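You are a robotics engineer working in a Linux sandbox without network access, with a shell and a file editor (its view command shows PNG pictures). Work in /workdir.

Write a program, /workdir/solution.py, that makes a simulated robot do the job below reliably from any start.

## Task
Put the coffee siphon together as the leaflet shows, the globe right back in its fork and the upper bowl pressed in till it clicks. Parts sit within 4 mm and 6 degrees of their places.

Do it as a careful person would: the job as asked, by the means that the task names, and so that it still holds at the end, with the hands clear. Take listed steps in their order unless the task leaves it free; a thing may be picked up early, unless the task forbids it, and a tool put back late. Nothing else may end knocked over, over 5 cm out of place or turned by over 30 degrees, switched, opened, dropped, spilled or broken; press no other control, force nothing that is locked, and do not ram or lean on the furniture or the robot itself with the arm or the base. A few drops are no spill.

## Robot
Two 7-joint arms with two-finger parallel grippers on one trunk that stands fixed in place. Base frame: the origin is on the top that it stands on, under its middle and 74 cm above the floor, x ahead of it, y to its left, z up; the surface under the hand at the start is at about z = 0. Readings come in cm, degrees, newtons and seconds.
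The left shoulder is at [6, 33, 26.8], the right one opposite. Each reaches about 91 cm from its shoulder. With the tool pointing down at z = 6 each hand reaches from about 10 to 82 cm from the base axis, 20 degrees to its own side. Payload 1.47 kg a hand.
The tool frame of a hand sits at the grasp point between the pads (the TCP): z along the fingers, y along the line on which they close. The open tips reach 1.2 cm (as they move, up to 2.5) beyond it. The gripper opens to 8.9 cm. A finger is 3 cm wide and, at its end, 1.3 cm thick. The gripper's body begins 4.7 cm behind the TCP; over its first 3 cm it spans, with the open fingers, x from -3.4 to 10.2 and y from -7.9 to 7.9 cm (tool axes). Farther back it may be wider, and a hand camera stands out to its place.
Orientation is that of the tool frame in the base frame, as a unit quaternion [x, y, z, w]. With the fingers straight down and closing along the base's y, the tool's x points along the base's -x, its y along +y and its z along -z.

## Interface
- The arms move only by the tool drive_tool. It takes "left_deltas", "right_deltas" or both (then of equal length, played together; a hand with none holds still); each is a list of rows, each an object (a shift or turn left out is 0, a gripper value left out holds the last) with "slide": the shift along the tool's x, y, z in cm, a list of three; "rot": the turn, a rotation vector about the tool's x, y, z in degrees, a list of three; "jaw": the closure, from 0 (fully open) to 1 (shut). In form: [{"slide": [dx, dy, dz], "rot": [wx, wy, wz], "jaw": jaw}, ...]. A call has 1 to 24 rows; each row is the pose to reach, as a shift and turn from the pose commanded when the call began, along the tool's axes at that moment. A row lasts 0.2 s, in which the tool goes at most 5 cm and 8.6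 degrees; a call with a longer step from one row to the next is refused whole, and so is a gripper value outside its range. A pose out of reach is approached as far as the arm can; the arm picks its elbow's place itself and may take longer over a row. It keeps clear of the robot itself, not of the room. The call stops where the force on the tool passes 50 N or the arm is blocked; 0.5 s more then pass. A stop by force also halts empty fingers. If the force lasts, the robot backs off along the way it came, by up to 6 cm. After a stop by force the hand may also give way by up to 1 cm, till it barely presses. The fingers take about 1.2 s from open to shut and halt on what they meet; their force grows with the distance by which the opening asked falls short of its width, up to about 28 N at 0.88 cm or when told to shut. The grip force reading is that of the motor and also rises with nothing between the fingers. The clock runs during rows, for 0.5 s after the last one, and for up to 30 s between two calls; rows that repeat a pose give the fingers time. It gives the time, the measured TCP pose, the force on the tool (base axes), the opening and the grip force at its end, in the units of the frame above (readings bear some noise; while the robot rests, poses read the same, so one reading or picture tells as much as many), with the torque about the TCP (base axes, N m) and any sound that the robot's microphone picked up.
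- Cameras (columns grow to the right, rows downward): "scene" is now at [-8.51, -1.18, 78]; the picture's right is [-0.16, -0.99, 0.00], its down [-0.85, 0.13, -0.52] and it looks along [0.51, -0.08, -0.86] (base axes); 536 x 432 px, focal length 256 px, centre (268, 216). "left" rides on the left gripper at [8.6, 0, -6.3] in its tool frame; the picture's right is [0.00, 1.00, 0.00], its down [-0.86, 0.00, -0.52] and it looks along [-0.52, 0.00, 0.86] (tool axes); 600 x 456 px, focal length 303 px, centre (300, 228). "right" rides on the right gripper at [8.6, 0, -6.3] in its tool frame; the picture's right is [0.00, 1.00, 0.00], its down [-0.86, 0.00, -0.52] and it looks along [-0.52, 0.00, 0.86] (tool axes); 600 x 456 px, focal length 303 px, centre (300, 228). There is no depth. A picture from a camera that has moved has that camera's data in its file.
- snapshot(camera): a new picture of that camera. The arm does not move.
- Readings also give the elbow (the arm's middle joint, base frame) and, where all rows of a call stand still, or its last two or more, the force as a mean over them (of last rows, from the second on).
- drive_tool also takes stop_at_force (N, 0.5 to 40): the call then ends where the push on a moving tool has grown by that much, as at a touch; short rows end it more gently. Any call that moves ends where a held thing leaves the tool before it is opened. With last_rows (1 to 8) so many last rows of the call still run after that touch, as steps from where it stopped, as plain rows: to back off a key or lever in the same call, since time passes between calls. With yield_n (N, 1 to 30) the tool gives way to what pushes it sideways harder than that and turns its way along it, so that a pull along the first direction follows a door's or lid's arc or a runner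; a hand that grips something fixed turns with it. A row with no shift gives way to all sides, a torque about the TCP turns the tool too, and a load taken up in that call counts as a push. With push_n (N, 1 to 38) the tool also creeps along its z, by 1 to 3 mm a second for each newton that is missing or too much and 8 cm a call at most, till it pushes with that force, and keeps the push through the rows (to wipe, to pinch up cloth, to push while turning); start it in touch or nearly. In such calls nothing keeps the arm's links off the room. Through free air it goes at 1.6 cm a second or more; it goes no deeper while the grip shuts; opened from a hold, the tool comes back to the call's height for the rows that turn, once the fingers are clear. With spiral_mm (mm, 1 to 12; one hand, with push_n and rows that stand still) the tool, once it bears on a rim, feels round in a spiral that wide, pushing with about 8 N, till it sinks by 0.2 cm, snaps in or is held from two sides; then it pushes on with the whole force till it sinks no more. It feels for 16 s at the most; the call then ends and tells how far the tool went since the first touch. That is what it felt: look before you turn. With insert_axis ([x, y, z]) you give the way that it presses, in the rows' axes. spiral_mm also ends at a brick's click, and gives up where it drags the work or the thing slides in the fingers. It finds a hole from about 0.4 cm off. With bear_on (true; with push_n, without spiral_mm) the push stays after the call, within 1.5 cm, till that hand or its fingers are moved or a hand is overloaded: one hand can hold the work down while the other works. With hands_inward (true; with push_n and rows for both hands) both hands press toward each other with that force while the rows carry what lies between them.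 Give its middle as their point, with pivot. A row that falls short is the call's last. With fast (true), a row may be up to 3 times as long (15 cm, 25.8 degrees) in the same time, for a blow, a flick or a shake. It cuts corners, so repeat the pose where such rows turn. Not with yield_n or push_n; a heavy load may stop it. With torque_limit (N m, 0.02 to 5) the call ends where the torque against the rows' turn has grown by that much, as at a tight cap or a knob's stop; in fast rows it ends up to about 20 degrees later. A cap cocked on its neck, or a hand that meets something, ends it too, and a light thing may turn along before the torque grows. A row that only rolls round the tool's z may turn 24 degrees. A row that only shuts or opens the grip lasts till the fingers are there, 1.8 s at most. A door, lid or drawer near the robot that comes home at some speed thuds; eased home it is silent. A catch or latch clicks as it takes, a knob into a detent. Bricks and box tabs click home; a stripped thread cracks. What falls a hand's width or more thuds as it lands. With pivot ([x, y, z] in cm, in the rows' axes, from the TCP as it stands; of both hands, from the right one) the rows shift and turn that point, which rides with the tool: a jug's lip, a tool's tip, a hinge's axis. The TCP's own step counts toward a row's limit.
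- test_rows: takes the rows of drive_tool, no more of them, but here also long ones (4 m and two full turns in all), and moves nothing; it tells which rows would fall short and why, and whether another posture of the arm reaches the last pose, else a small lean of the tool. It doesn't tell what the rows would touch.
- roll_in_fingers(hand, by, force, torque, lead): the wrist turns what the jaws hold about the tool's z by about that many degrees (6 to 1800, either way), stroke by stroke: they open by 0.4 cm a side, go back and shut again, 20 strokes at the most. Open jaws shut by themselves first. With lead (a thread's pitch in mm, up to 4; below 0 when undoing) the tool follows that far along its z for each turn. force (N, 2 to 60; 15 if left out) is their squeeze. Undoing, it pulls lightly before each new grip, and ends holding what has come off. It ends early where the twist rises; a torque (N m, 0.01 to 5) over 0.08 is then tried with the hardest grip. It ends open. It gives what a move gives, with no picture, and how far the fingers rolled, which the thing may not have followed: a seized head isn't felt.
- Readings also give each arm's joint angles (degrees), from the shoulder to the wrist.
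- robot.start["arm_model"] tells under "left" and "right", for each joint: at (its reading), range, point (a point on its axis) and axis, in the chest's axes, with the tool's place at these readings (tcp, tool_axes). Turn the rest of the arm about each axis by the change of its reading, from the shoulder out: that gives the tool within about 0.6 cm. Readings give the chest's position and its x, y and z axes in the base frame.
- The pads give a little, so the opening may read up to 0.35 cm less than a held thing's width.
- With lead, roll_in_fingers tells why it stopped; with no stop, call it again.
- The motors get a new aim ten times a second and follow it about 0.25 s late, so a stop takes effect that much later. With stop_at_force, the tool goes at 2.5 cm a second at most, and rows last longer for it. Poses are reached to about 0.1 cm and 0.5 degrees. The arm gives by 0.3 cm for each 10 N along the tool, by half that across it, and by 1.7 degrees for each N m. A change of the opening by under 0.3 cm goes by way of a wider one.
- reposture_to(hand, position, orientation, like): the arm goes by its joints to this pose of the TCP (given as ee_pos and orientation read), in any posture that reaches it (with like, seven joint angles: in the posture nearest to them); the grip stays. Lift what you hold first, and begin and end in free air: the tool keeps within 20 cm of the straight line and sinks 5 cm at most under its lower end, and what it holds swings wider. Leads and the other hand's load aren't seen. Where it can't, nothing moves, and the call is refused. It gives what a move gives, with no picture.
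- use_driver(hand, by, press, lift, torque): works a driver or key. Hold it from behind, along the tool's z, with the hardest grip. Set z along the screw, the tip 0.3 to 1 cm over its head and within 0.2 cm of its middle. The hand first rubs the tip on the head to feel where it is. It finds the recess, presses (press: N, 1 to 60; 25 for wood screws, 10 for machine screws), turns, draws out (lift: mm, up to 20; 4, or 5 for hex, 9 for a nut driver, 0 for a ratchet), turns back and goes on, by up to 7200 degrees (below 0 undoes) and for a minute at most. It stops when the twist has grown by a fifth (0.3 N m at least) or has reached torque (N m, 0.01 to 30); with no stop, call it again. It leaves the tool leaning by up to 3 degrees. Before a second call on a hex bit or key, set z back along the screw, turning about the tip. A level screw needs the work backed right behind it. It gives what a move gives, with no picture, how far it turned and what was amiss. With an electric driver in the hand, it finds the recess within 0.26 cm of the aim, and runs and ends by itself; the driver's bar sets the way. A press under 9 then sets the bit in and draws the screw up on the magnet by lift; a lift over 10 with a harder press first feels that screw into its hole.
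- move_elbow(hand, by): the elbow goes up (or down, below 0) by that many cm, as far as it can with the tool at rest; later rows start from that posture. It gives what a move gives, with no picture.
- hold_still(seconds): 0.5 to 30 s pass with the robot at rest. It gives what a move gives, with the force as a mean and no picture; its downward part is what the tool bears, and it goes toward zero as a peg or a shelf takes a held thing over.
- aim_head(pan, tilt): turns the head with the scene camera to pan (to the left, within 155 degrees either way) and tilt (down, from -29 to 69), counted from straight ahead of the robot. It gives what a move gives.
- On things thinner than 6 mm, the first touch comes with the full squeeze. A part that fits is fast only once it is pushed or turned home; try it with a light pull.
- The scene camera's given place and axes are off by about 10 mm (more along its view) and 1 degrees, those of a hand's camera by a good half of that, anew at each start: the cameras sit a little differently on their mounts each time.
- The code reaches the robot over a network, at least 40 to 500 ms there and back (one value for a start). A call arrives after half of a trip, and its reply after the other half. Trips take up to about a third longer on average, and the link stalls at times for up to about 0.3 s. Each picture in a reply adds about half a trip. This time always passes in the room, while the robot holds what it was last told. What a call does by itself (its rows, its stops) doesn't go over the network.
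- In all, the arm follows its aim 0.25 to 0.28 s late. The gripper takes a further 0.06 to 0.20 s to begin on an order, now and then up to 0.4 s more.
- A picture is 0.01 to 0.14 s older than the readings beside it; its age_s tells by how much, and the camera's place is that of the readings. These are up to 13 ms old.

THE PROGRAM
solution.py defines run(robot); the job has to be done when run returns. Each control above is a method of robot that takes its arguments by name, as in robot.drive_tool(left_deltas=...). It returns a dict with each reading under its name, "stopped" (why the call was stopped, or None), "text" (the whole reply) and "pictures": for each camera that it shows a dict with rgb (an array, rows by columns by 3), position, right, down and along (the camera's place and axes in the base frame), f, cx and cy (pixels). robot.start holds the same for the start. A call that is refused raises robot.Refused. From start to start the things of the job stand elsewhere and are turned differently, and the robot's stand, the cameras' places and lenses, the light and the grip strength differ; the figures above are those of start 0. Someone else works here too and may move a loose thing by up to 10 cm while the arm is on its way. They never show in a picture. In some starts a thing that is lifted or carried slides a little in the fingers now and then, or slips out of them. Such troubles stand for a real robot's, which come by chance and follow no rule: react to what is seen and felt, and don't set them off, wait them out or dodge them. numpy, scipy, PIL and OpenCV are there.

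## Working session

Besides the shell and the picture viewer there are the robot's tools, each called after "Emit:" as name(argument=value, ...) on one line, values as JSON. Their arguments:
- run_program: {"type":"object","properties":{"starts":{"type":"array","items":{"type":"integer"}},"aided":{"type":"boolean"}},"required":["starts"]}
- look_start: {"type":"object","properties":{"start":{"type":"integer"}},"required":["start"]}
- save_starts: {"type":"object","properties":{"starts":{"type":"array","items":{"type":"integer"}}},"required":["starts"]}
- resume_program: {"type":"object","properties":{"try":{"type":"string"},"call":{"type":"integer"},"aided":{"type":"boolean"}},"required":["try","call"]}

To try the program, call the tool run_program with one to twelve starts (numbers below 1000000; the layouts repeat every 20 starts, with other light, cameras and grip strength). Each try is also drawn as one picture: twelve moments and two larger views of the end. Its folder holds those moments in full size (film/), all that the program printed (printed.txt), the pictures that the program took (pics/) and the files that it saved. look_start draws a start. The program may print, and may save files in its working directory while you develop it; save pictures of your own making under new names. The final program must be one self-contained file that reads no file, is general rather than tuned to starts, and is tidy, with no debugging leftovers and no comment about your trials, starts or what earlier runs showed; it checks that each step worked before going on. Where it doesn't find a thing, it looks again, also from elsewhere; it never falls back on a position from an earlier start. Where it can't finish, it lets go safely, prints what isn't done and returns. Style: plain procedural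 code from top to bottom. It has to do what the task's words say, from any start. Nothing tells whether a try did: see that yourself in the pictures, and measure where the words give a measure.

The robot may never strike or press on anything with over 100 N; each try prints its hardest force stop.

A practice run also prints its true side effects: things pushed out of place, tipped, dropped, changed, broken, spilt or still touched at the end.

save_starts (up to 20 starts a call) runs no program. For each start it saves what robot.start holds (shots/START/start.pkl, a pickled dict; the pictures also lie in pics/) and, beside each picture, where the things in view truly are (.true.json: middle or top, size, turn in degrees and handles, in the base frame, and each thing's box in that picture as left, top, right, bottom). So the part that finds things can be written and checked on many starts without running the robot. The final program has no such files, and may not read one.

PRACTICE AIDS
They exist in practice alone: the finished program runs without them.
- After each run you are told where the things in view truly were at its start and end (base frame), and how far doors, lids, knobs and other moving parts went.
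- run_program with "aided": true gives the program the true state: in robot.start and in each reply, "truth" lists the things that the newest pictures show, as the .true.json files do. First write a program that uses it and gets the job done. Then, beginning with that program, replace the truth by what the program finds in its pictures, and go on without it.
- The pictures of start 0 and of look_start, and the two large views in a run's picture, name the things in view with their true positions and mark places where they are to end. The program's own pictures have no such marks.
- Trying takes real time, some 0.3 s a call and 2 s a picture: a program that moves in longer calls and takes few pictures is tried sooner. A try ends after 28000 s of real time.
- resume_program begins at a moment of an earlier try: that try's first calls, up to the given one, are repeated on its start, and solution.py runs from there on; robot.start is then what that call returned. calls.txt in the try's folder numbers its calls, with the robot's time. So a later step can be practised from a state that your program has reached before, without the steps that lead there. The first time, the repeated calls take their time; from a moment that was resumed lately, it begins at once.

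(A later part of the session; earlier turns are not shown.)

```bash
cd /workdir; cat src/c_robot.py src/d_fit.py src/e_move.py
```

```text
# ---------------------------------------------------------------- the robot's body

OPEN = 8.9
ELBOW_RANGE = (15, 165)


def tip_depth(width):
    """How far the fingertips reach beyond the TCP at this opening."""
    return np.sqrt(5.5 ** 2 - (width / 2 - 0.9) ** 2) - 3.0


def box_balls(x0, x1, y0, y1, z0, z1, gap=1.3):
    """Balls (x, y, z, radius) that fill a box, with bare points along its edges."""
    low, high = np.minimum([x0, y0, z0], [x1, y1, z1]), np.maximum([x0, y0, z0], [x1, y1, z1])
    r = (high - low).min() / 2
    core = np.meshgrid(*[np.linspace(a + r, b - r, int(np.ceil((b - a - 2 * r) / (1.3 * r) - 1e-6)) + 1)
                         for a, b in zip(low, high)])
    grid = np.stack(np.meshgrid(*[np.linspace(a, b, int(np.ceil((b - a) / gap)) + 1)
                                  for a, b in zip(low, high)]), -1).reshape(-1, 3)
    rim = grid[(np.isclose(grid, low) | np.isclose(grid, high)).sum(1) >= 2]
    return np.r_[np.stack([*core, 0 * core[0] + r], -1).reshape(-1, 4), np.c_[rim, np.zeros(len(rim))]]


def finger_balls(width):
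    y, z = width / 2, tip_depth(width)
    one = np.r_[box_balls(-1.55, 1.55, y, y + 1.3, z - 4.3, z, 1.1),
                [[0, y + 1.1, z - 5, 1.2], [0, y + 1.9, z - 6.1, 1.3]]]
    return np.r_[one, one * [1, -1, 1, 1]]


PALM = np.r_[
    box_balls(-2.7, 2.7, -4.9, 4.9, -10.1, -4.7, 2.5),
    [[0, y, z, 3.5] for y in (-1.8, 0, 1.8) for z in (-10, -12.3)],
    [[0, 0, z, 3.9] for z in (-15, -17.5, -20)],
    [[0, s * y, z, 0.9] for s in (-1, 1) for y, z in ((6.2, -4.6), (6.9, -5.5), (7.5, -6.6), (6.2, -7.3))],
    box_balls(-5.9, -3.4, -1.7, 1.7, -11.8, -8, 2),
    box_balls(7.2, 10.4, -1.5, 1.5, -9, -5.8, 1.7),
    [[x, 0, z, 0.8] for x, z in ((4, -11.6), (5.2, -10.8), (6.4, -10))],
]


def hand_balls(width):
    return np.r_[finger_balls(width), PALM]


def thing_balls(name):
    """Bare points on the surface of a thing that is carried."""
    points = SHAPES[name]["edges"][:, 0]
    _, keep = np.unique(np.round(points / 1.2), axis=0, return_index=True)
    return np.c_[points[keep], np.zeros(len(keep))]


def moved(T, balls):
    points = apply(T, balls[:, :3])
    return np.concatenate([points, np.broadcast_to(balls[:, 3:], points.shape[:-1] + (1,))], -1)


def chain(hand, q):
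    """Tool poses, joint points and joint axes for a stack of postures."""
    model, q = state["arms"][hand], np.atleast_2d(q)
    R, t = np.tile(np.eye(3), (len(q), 1, 1)), np.tile(state["chest"], (len(q), 1))
    points, axes = [], []
    for i, (point, axis) in enumerate(zip(np.array(model["point"]), unit(model["axis"]))):
        points.append(R @ point + t)
        axes.append(R @ axis)
        a = np.radians(q[:, i] - model["at"][i])[:, None, None]
        K = np.cross(np.eye(3), axis)
        R = R @ (np.eye(3) + np.sin(a) * K + (1 - np.cos(a)) * (K @ K))
        t = points[-1] - R @ point
    T = np.tile(np.eye(4), (len(q), 1, 1))
    T[:, :3, :3] = R @ Rotation.from_matrix(np.array(model["tool_axes"]).T).as_matrix()
    T[:, :3, 3] = R @ np.array(model["tcp"]) + t
    return T, np.stack(points, 1), np.stack(axes, 1)


def arm_balls(T, points, axes):
    """Balls round the upper arm (the first 7), the elbow and forearm (9) and the wrist (the last 6)."""
    shoulder, top, elbow, wrist, flange = (points[:, i] for i in (1, 2, 3, 4, 6))
    upper, fore = top - shoulder, axes[:, 4] * np.sign(np.sum(axes[:, 4] * (elbow - wrist), 1))[:, None]
    knee, head = (wrist + 22 * fore + elbow) / 2, flange - 9.7 * T[:, :3, 2]
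    balls = [(shoulder + f * upper + s * 6 * axes[:, 1], 5.8) for f in (0.1, 0.3) for s in (-1, 1)]
    balls += [(shoulder + f * upper, 6.5) for f in (0.5, 0.7, 0.9)]
    balls += [(p + s * 5 * axes[:, 3], 5.3) for p in (elbow, knee) for s in (-1, 1)]
    balls += [(wrist + d * fore, r) for d, r in ((24, 6), (19, 5), (14, 5), (10, 6), (6, 7))]
    balls += [(wrist + s * 3.5 * axes[:, 5], 4.4) for s in (-1, 1)]
    balls += [(p, 4.2) for p in (head, head - 2 * T[:, :3, 2], head + 3 * T[:, :3, 2], (head + wrist) / 2)]
    return np.stack([np.c_[p, np.full(len(p), r)] for p, r in balls], 1)


def column_balls(hand):
    x, y, z = np.array(state["arms"][hand]["point"][0]) + state["chest"]
    return np.array([[x, y, h, 6.3] for h in np.linspace(0, z, 7)])


MAST = np.array([[0, 0, 2, 6], [0, 0, 6, 6], [3, 0, 10, 3.5]]
                + [[-0.11 * z, 0, z, 4.0] for z in range(10, 72, 4)] + [[-8, 0, 78, 10]], float)
ROUGH_HAND = np.array([[0, -4, -1, 3.5], [0, 4, -1, 3.5], [0, -3.5, -6.5, 5], [0, 3.5, -6.5, 5],
                       [0, 0, -12, 6.3], [0, 0, -18, 4.5], [8.5, 0, -7.5, 3]])


def body_balls(hand):
    """One arm as it stands now, with its hand and column."""
    frames = chain(hand, joints(hand))
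    return np.r_[arm_balls(*frames)[0], moved(frames[0][0], ROUGH_HAND), column_balls(hand)]


def other(hand):
    return HANDS[hand == "left"]


def joints(hand):
    return np.array(state["reading"][hand + "_joint angles"], float)


def tool_pose(hand):
    T = shift(*state["reading"][hand + "_ee_pos"])
    T[:3, :3] = Rotation.from_quat(state["reading"][hand + "_orientation"]).as_matrix()
    return T


def opening(hand):
    return state["reading"][hand + "_gripper_width"]


def joint_range(hand):
    limits = np.array(state["arms"][hand]["range"], float) + [4, -4]
    limits[3] = ELBOW_RANGE
    return limits.T


def solve_arm(hand, poses, seeds, rounds=40):
    """Postures for a stack of tool poses, each from its seed, and which of them reach their pose."""
    q, (low, high) = np.array(seeds, float), joint_range(hand)
    poses = np.broadcast_to(poses, (len(q), 4, 4))
    busy = np.arange(len(q))
    for _ in range(rounds):
        T, points, axes = chain(hand, q[busy])
        twist = Rotation.from_matrix(poses[busy, :3, :3] @ T[:, :3, :3].transpose(0, 2, 1)).as_rotvec()
        error = np.c_[poses[busy, :3, 3] - T[:, :3, 3], 20 * twist]
        J = np.concatenate([np.cross(axes, T[:, None, :3, 3] - points), 20 * axes], 2)
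        step = np.degrees(J @ np.linalg.solve(J.transpose(0, 2, 1) @ J + 2 * np.eye(6), error[..., None]))[..., 0]
        step /= np.maximum(1, abs(step).max(1, keepdims=True) / 25)
        q[busy] = np.clip(q[busy] + step, low, high)
        busy = busy[np.linalg.norm(error, axis=1) > 0.05]
        if not len(busy):
            break
    return q, ~np.isin(np.arange(len(q)), busy)


def seed_postures(hand, poses, rng):
    """Random postures with the elbow up and the arm turned toward each pose."""
    n, model = len(poses), state["arms"][hand]
    way = poses[:, :3, 3] - 20 * poses[:, :3, 2] - model["point"][0]
    q = rng.uniform([-45, -40, -50, 50, -170, -40, -170], [45, 40, 50, 140, 170, 140, 170], (n, 7))
    q[:, 0] += np.degrees(np.arctan2(way[:, 1], way[:, 0])) * model["axis"][0][2]
    return np.clip(q, *joint_range(hand))


# ---------------------------------------------------------------- clearances

def world_gap(balls, things, reach=3.0):
    """Least gap of each set of balls to the things and the table."""
    flat = balls.reshape(-1, 4)
    gap = np.minimum(distance(things, flat[:, :3], reach + flat[:, 3]), flat[:, 2]) - flat[:, 3]
    return gap.reshape(balls.shape[:-1]).min(-1)


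def balls_gap(a, b):
    d = np.linalg.norm(a[..., :, None, :3] - b[..., None, :, :3], axis=-1)
    return (d - a[..., :, None, 3] - b[..., None, :, 3]).min((-1, -2))


def arm_gap(hand, q, things):
    """Least gap of each posture's links to the things, and of its links and hand to the robot."""
    frames = chain(hand, q)
    arm, rough = arm_balls(*frames), moved(frames[0], ROUGH_HAND)
    end = np.concatenate([arm[:, -6:], rough], 1)
    return np.min([world_gap(arm, things), balls_gap(arm, MAST),
                   balls_gap(rough, MAST) + 1,
                   balls_gap(np.concatenate([arm, rough], 1), body_balls(other(hand))) - 1,
                   balls_gap(end, column_balls(hand)), balls_gap(end, arm[:, :7]) + 1,
                   balls_gap(rough, arm[:, 7:13]) + 2], 0)


def follow(hand, q, path):
    """The postures along a stack of tool paths, from the first ones on, and which paths are kept to."""
    postures, good = [q], np.ones(len(q), bool)
    for k in range(1, path.shape[1]):
        q, reached = solve_arm(hand, path[:, k], q, 8)
        good &= reached & (abs(q - postures[-1]).max(1) < 22)
        postures.append(q)
    return np.stack(postures, 1), good


def rank_postures(hand, paths, things, near, tries=10):
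    """Ways for the arm along tool paths of equal length: (cost, path's index, postures), the best first."""
    rng = np.random.default_rng(state["plans"])
    state["plans"] += 1
    index = np.repeat(np.arange(len(paths)), tries)
    seeds = seed_postures(hand, paths[index, 0], rng)
    seeds[::tries] = near
    q, good = solve_arm(hand, paths[index, 0], seeds)
    if good.any():
        good[good] = arm_gap(hand, q[good], things) > 1
    if not good.any():
        return []
    q, kept = follow(hand, q[good], paths[index[good]])
    q, index = q[kept], index[good][kept]
    if not len(q):
        return []
    gap = arm_gap(hand, q.reshape(-1, 7), things).reshape(len(q), -1).min(1)
    low, high = joint_range(hand)
    slack = np.minimum(q - low, high - q).min((1, 2))
    bend = abs(q[:, :, 5]).min(1)
    elbow = chain(hand, q[:, -1])[1][:, 3, 2]
    cost = (np.maximum(4 - gap, 0) + np.maximum(20 - slack, 0) / 7 + np.maximum(20 - bend, 0) / 10
            + np.maximum(50 - elbow, 0) / 8 + abs(q[:, 0] - near).sum(1) / 300)
    return [(cost[i], index[i], q[i]) for i in np.argsort(cost) if gap[i] > 1 and slack[i] > 1]


def joint_route(hand, start, goal, things, load, upright=None):
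    """A free route in joint space for the arm with these balls at its tool, or None.

    upright: a direction of the tool that has to stay roughly vertical.
    """
    def room(q, hand_margin, arm_margin):
        T = chain(hand, q)[0]
        balls = moved(T, load)
        gap = np.minimum(world_gap(balls, things) - hand_margin, arm_gap(hand, q, things) - arm_margin)
        gap = np.minimum(gap, balls_gap(balls[:, ::12], np.r_[MAST, column_balls(hand)]))
        return gap if upright is None else np.minimum(gap, (30 - angle_between(T[:, :3, :3] @ upright, UP)) / 5)

    ends = np.array([start, goal])
    excused = np.maximum(-room(ends, 2.5, 2.0), 0) + 0.1

    def free(a, b):
        q = np.linspace(a, b, int(abs(b - a).max() / 2) + 2)
        away = abs(q[:, None] - ends).max(2)
        excuse = (excused * np.clip(1.3 - away / 15, 0, 1)).max(1)
        return all((room(q[part], 2.5, 2.0) + excuse[part] >= 0).all() for part in (np.s_[::-6], np.s_[:]))

    if free(start, goal):
        return [start, goal]
    rng, (low, high) = np.random.default_rng(state["plans"]), joint_range(hand)
    trees = [[[start]], [[goal]]]
    for attempt in range(160):
        grown, fixed = trees[attempt % 2], trees[1 - attempt % 2]
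        base = grown[rng.integers(len(grown))] if attempt > 12 else grown[0]
        node = base[-1] + rng.uniform(0, 0.6) * (fixed[0][0] - base[-1]) + rng.normal(0, 4 + attempt / 6, 7)
        T = chain(hand, node)[0][0]
        if upright is not None:
            tilt = np.cross(T[:3, :3] @ upright, UP)
            T[:3, :3] = Rotation.from_rotvec(unit(tilt) * angle_between(T[:3, :3] @ upright, UP),
                                             degrees=True).as_matrix() @ T[:3, :3]
        T[2, 3] = max(T[2, 3], rng.uniform(15, 45))
        node = solve_arm(hand, T, [np.clip(node, low, high)], 10)[0][0]
        if not free(base[-1], node):
            continue
        grown.append(base + [node])
        for branch in sorted(fixed, key=lambda b: abs(b[-1] - node).sum())[:2]:
            if free(node, branch[-1]):
                route = grown[-1] + branch[::-1]
                return route[::-1] if attempt % 2 else route
    return None


# ---------------------------------------------------------------- fitting shapes to the edges in pictures

FIRM = 1e-3
STANDING = (1.5, 1.5, FIRM, FIRM, FIRM, 8)
LYING = (1.5, 1.5, 0.3, FIRM, 4, 10)


def as_picture(camera, shot):
    """What is kept of a shot: the image, the camera, and the robot's parts that hide things in it."""
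    pose = shift(*shot["position"])
    pose[:3, :3] = Rotation.from_matrix(np.array([shot["right"], shot["down"], shot["along"]]).T).as_matrix()
    hiding = [MAST[:-1]]
    for hand in HANDS:
        balls = finger_balls(opening(hand)) if hand == camera else hand_balls(opening(hand))
        hiding += [moved(tool_pose(hand), balls[balls[:, 3] > 0] + [0, 0, 0, 0.35]), column_balls(hand),
                   arm_balls(*chain(hand, joints(hand)))[0]]
    return {"camera": camera, "pose": pose, "f": shot["f"], "centre": np.array([shot["cx"], shot["cy"]]) - 0.5,
            "image": cv2.GaussianBlur(shot["rgb"].astype(np.float32), (0, 0), 0.6), "hiding": np.concatenate(hiding)}


def camera_pose(picture):
    return picture["pose"] @ from_twist(state["errors"][picture["camera"]])


def project(picture, points):
    """Pixels of points, and the points in the camera's frame."""
    local = apply(inverse(camera_pose(picture)), points)
    return picture["centre"] + picture["f"] * local[..., :2] / np.maximum(local[..., 2:], 0.5), local


def in_picture(picture, points, border=6):
    pixels, local = project(picture, points)
    size = np.array(picture["image"].shape[1::-1])
    return (pixels > border).all(-1) & (pixels < size - 1 - border).all(-1) & (local[..., 2] > 2)


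def in_sight(eye, points, things, balls, start=0.3):
    """Which points neither the opaque parts of the things nor the balls hide from the eye."""
    way, length = unit(eye - points), np.linalg.norm(eye - points, axis=1)
    centres = balls[:, :3] - eye
    along = -way @ centres.T
    cut = (np.sum(centres ** 2, 1) - along ** 2 < balls[:, 3] ** 2) & (along > 1) & (along < length[:, None])
    seen, gone = ~cut.any(1), np.full(len(points), float(start))
    busy = np.flatnonzero(seen)
    for _ in range(22):
        if not len(busy):
            break
        d = distance(things, points[busy] + way[busy] * gone[busy, None], 1.5, opaque_only=True)
        seen[busy[d < -0.02]] = False
        gone[busy] += np.maximum(d, 0.25)
        busy = busy[(d >= -0.02) & (gone[busy] < np.minimum(length[busy] - 2, 40))]
    return seen


def contour(picture, name, things):
    """Indices of a thing's edge samples that show in the picture."""
    edges, eye = SHAPES[name]["edges"], camera_pose(picture)[:3, 3]
    facing = np.einsum("nkj,nj->nk", edges[:, 2:], apply(inverse(things[name]), eye[None]) - edges[:, 0]) > 0
    sharp = np.sum(edges[:, 2] * edges[:, 3], 1) < 0.5
    index = np.flatnonzero((facing[:, 0] != facing[:, 1]) | (facing.all(1) & sharp))
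    index = index[in_picture(picture, apply(things[name], edges[index, 0]))]
    return index[in_sight(eye, apply(things[name], edges[index, 0]), things, picture["hiding"])]


def find_edges(picture, name, T, index, reach):
    """For each edge sample: how far across the edge the picture shows it, how clearly, and the way across."""
    edges = SHAPES[name]["edges"][index]
    points, turned = apply(T, edges[:, 0]), edges[:, 1:] @ T[:3, :3].T
    pixels, local = project(picture, points)
    along = project(picture, points + 0.35 * turned[:, 0])[0] - pixels
    spacing, along = np.linalg.norm(along, axis=1), unit(along)
    across = along[:, ::-1] * [1, -1]
    outward = project(picture, points + 0.1 * (turned[:, 1] + turned[:, 2]))[0] - pixels
    across *= np.where(np.sum(across * outward, 1) < 0, -1, 1)[:, None]
    steps = np.arange(-reach - 2, reach + 2.01, 0.5)
    profile = 0
    for offset in (-1.5, 0, 1.5):
        at = (pixels + offset * along)[:, None] + steps[:, None] * across[:, None]
        profile = profile + cv2.remap(picture["image"], at.astype(np.float32), None, cv2.INTER_LINEAR,
                                      borderMode=cv2.BORDER_REPLICATE) / 3
    level = profile.mean((1, 2))[:, None] + 20
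    slope = profile[:, 4:-2] - profile[:, 2:-4]
    facing = np.einsum("nkj,nj->nk", turned[:, 1:], camera_pose(picture)[:3, 3] - points) > 0
    tone = SHAPES[name]["tone"][index] * (facing[:, 0] != facing[:, 1])
    strength = np.linalg.norm(slope, axis=2) * np.where(slope.sum(2) * tone[:, None] > 0, 0.4, 1)
    line = np.linalg.norm(profile[:, 3:-3] - (profile[:, :-6] + profile[:, 6:]) / 2, axis=2)
    strength = np.where(SHAPES[name]["glass"][index, None], line, strength) / level
    middle = strength[:, 1:-1]
    peaks = (middle >= strength[:, :-2]) & (middle >= strength[:, 2:])
    k = np.argmax(peaks * np.sqrt(middle) * np.exp(-0.7 * (steps[4:-4] / reach) ** 2), 1)
    rows = np.arange(len(k))
    a, b, c = (strength[rows, k + i] for i in range(3))
    offset = steps[4:-4][k] + np.clip(0.25 * (c - a) / np.maximum(2 * b - a - c, 1e-6), -0.5, 0.5)
    clarity = peaks[rows, k] * b ** 2 / (b ** 2 + 0.07 ** 2)
    pull = np.c_[across, -np.sum(across * local[:, :2], 1) / local[:, 2]] * picture["f"] / local[:, 2:]
    return offset, clarity, np.minimum(spacing / 4, 1), pull, points, local


def fit(pictures, things, loose, reaches=(6, 4, 3, 2, 2), cameras=()):
    """Move the loose things, and mend the named cameras' errors, till the edges match the pictures.

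    loose: for each name a frame, and how far the thing may shift and turn along that frame's axes.
    Returns the poses and, for each loose thing, the share of its edges found and the number looked for.
    """
    first, things, names = dict(things), dict(things), list(loose)
    slack = np.concatenate([loose[n][1] for n in names] + [CAMERA_SLACK[c] for c in cameras])
    x = np.concatenate([np.zeros(6 * len(names))] + [state["errors"][c] for c in cameras])
    for turn_no, reach in enumerate(reaches):
        if turn_no % 3 == 0:
            samples = {(i, n): contour(p, n, things) for i, p in enumerate(pictures) for n in names}
        rows, offsets, weights, owners = [np.zeros((0, len(x)))], [[]], [np.zeros((0, 2))], [[]]
        for (i, name), index in samples.items():
            if not len(index):
                continue
            offset, clarity, share, pull, points, local = find_edges(pictures[i], name, things[name], index, reach)
            frame, k = loose[name][0], 6 * names.index(name)
            g = pull @ camera_pose(pictures[i])[:3, :3].T @ frame[:3, :3]
            J = np.zeros((len(index), len(x)))
            J[:, k:k + 6] = np.c_[g, np.radians(np.cross(apply(inverse(frame), points) - x[k:k + 3], g))]
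            if pictures[i]["camera"] in cameras:
                k = 6 * (len(names) + cameras.index(pictures[i]["camera"]))
                J[:, k:k + 6] = -np.c_[pull, np.radians(np.cross(local, pull))]
            rows.append(J)
            offsets.append(offset)
            weights.append(np.c_[clarity, share * np.where(SHAPES[name]["glass"][index], 0.5, 1)])
            owners.append([names.index(name)] * len(index))
        J, offset, (clarity, share), owner = (np.concatenate(rows), np.concatenate(offsets),
                                              np.concatenate(weights).T, np.concatenate(owners))
        step = np.zeros(len(x))
        for scale in np.geomspace(reach / 2, max(reach / 5, 0.5), 5):
            weighted = J.T * (clarity * share / (1 + ((offset - J @ step) / scale) ** 2) ** 2 / (2 * scale) ** 2)
            step = np.linalg.solve(weighted @ J + np.diag(slack ** -2.0), weighted @ offset - x / slack ** 2)
        x = x + step
        for k, name in enumerate(names):
            things[name] = loose[name][0] @ from_twist(x[6 * k:6 * k + 6]) @ inverse(loose[name][0]) @ first[name]
        for k, camera in enumerate(cameras, len(names)):
            state["errors"][camera] = x[6 * k:6 * k + 6]
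    found = clarity * share * np.exp(-(offset - J @ step) ** 2 / 1.3)
    return things, {n: (found[owner == k].sum() / max(share[owner == k].sum(), 1), int(np.sum(owner == k)))
                    for k, n in enumerate(names)}


CAMERA_SLACK = {"scene": (1.5, 1.5, 2, 1.5, 1.5, 1.5), "left": (0.7, 0.7, 0.7, 0.8, 0.8, 0.8),
                "right": (0.7, 0.7, 0.7, 0.8, 0.8, 0.8)}


def on_table(name, T):
    """The ways in which a thing on the table can be off its pose."""
    if name != "bowl":
        return T, STANDING[:5] + (STANDING[5] if name in ("stand", "rest", "leaflet") else FIRM,)
    return shift(*apply(T, 10 * UP[None])[0]) @ turn(z=np.degrees(np.arctan2(T[1, 2], T[0, 2]))), LYING


# ---------------------------------------------------------------- moving

def call(control, **arguments):
    """Use one of the robot's controls and keep its readings."""
    reply = getattr(state["robot"], control)(**arguments)
    if "left_ee_pos" in reply:
        state["reading"] = reply
    return reply


def drive(hand, poses, **options):
    """Move the tool through the poses, one row each. Returns why it stopped, or None."""
    for first in range(0, len(poses), 24):
        part = poses[first:first + 24]
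        twists = [to_twist(inverse(state["aim"][hand]) @ T) for T in part]
        rows = [{"slide": d[:3].tolist(), "rot": d[3:].tolist()} for d in twists]
        stopped = call("drive_tool", **{hand + "_deltas": rows}, **options)["stopped"]
        state["aim"][hand] = tool_pose(hand) if stopped else part[-1]
        if stopped:
            return stopped
    return None


def glide(hand, *poses, step=2.0, **options):
    """Move the tool in straight lines from pose to pose. Returns why it stopped, or None."""
    return drive(hand, polyline([state["aim"][hand], *poses], step, 2 * step)[1:], **options)


def set_opening(hand, width):
    call("drive_tool", **{hand + "_deltas": [{"jaw": float(np.clip(1 - width / OPEN, 0, 1))}]})


def rest(seconds=0.5):
    return call("hold_still", seconds=seconds)


def surroundings(*without):
    return {name: T for name, T in state["things"].items() if name not in without}


def travel(hand, goal, route):
    """Take the arm along a route in joint space, to end with its tool at the goal."""
    stops = []
    for a, b in zip(route, route[1:]):
        stops += list(np.linspace(a, b, int(abs(b - a).max() / 60) + 2)[1:])
    for k, q in enumerate(stops):
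        T = goal if k == len(stops) - 1 else chain(hand, q)[0][0]
        try:
            reply = call("reposture_to", hand=hand, position=T[:3, 3].tolist(),
                         orientation=Rotation.from_matrix(T[:3, :3]).as_quat().tolist(), like=q.tolist())
        except state["robot"].Refused as refusal:
            raise Trouble(f"the {hand} arm found no way: {refusal}") from refusal
        state["aim"][hand] = tool_pose(hand) if reply["stopped"] else T
        if reply["stopped"]:
            raise Trouble(f"the {hand} arm stopped: {reply['stopped']}")


def go_to_one_of(hand, poses, tries=6):
    """Take the empty hand to the easiest of the poses. Tells whether there was one."""
    things, balls = surroundings(), hand_balls(opening(hand))
    poses = poses[world_gap(moved(poses, balls), things) > 2.5]
    if len(poses):
        for _, i, q in rank_postures(hand, poses[:, None], things, joints(hand), tries)[:4]:
            route = joint_route(hand, joints(hand), q[0], things, balls)
            if route:
                travel(hand, poses[i], route)
                return True
    return False


def park(hand):
    """Fold an arm away, high and to its own side."""
    side = 1 if hand == "left" else -1
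    for x, y in ((22, 62), (34, 50), (6, 66)):
        poses = np.array([shift(x, side * y, 46) @ turn(z=a) @ turn(x=180) for a in range(0, 360, 30)])
        if np.linalg.norm(tool_pose(hand)[:3, 3] - poses[0, :3, 3]) < 2 or go_to_one_of(hand, poses):
            return


CAMERA = shift(8.6, 0, -6.3) @ turn(y=-31.2) @ turn(z=90)


def view_poses(target, away, leans, bearings, rolls=range(0, 360, 30)):
    """Tool poses that aim the hand's camera at a point, leaning from straight above toward the bearings."""
    return np.array([shift(*target) @ turn(z=b) @ turn(y=lean) @ shift(z=away) @ turn(z=r - b) @ turn(x=180)
                     for lean in leans for b in bearings for r in rolls]) @ inverse(CAMERA)
```

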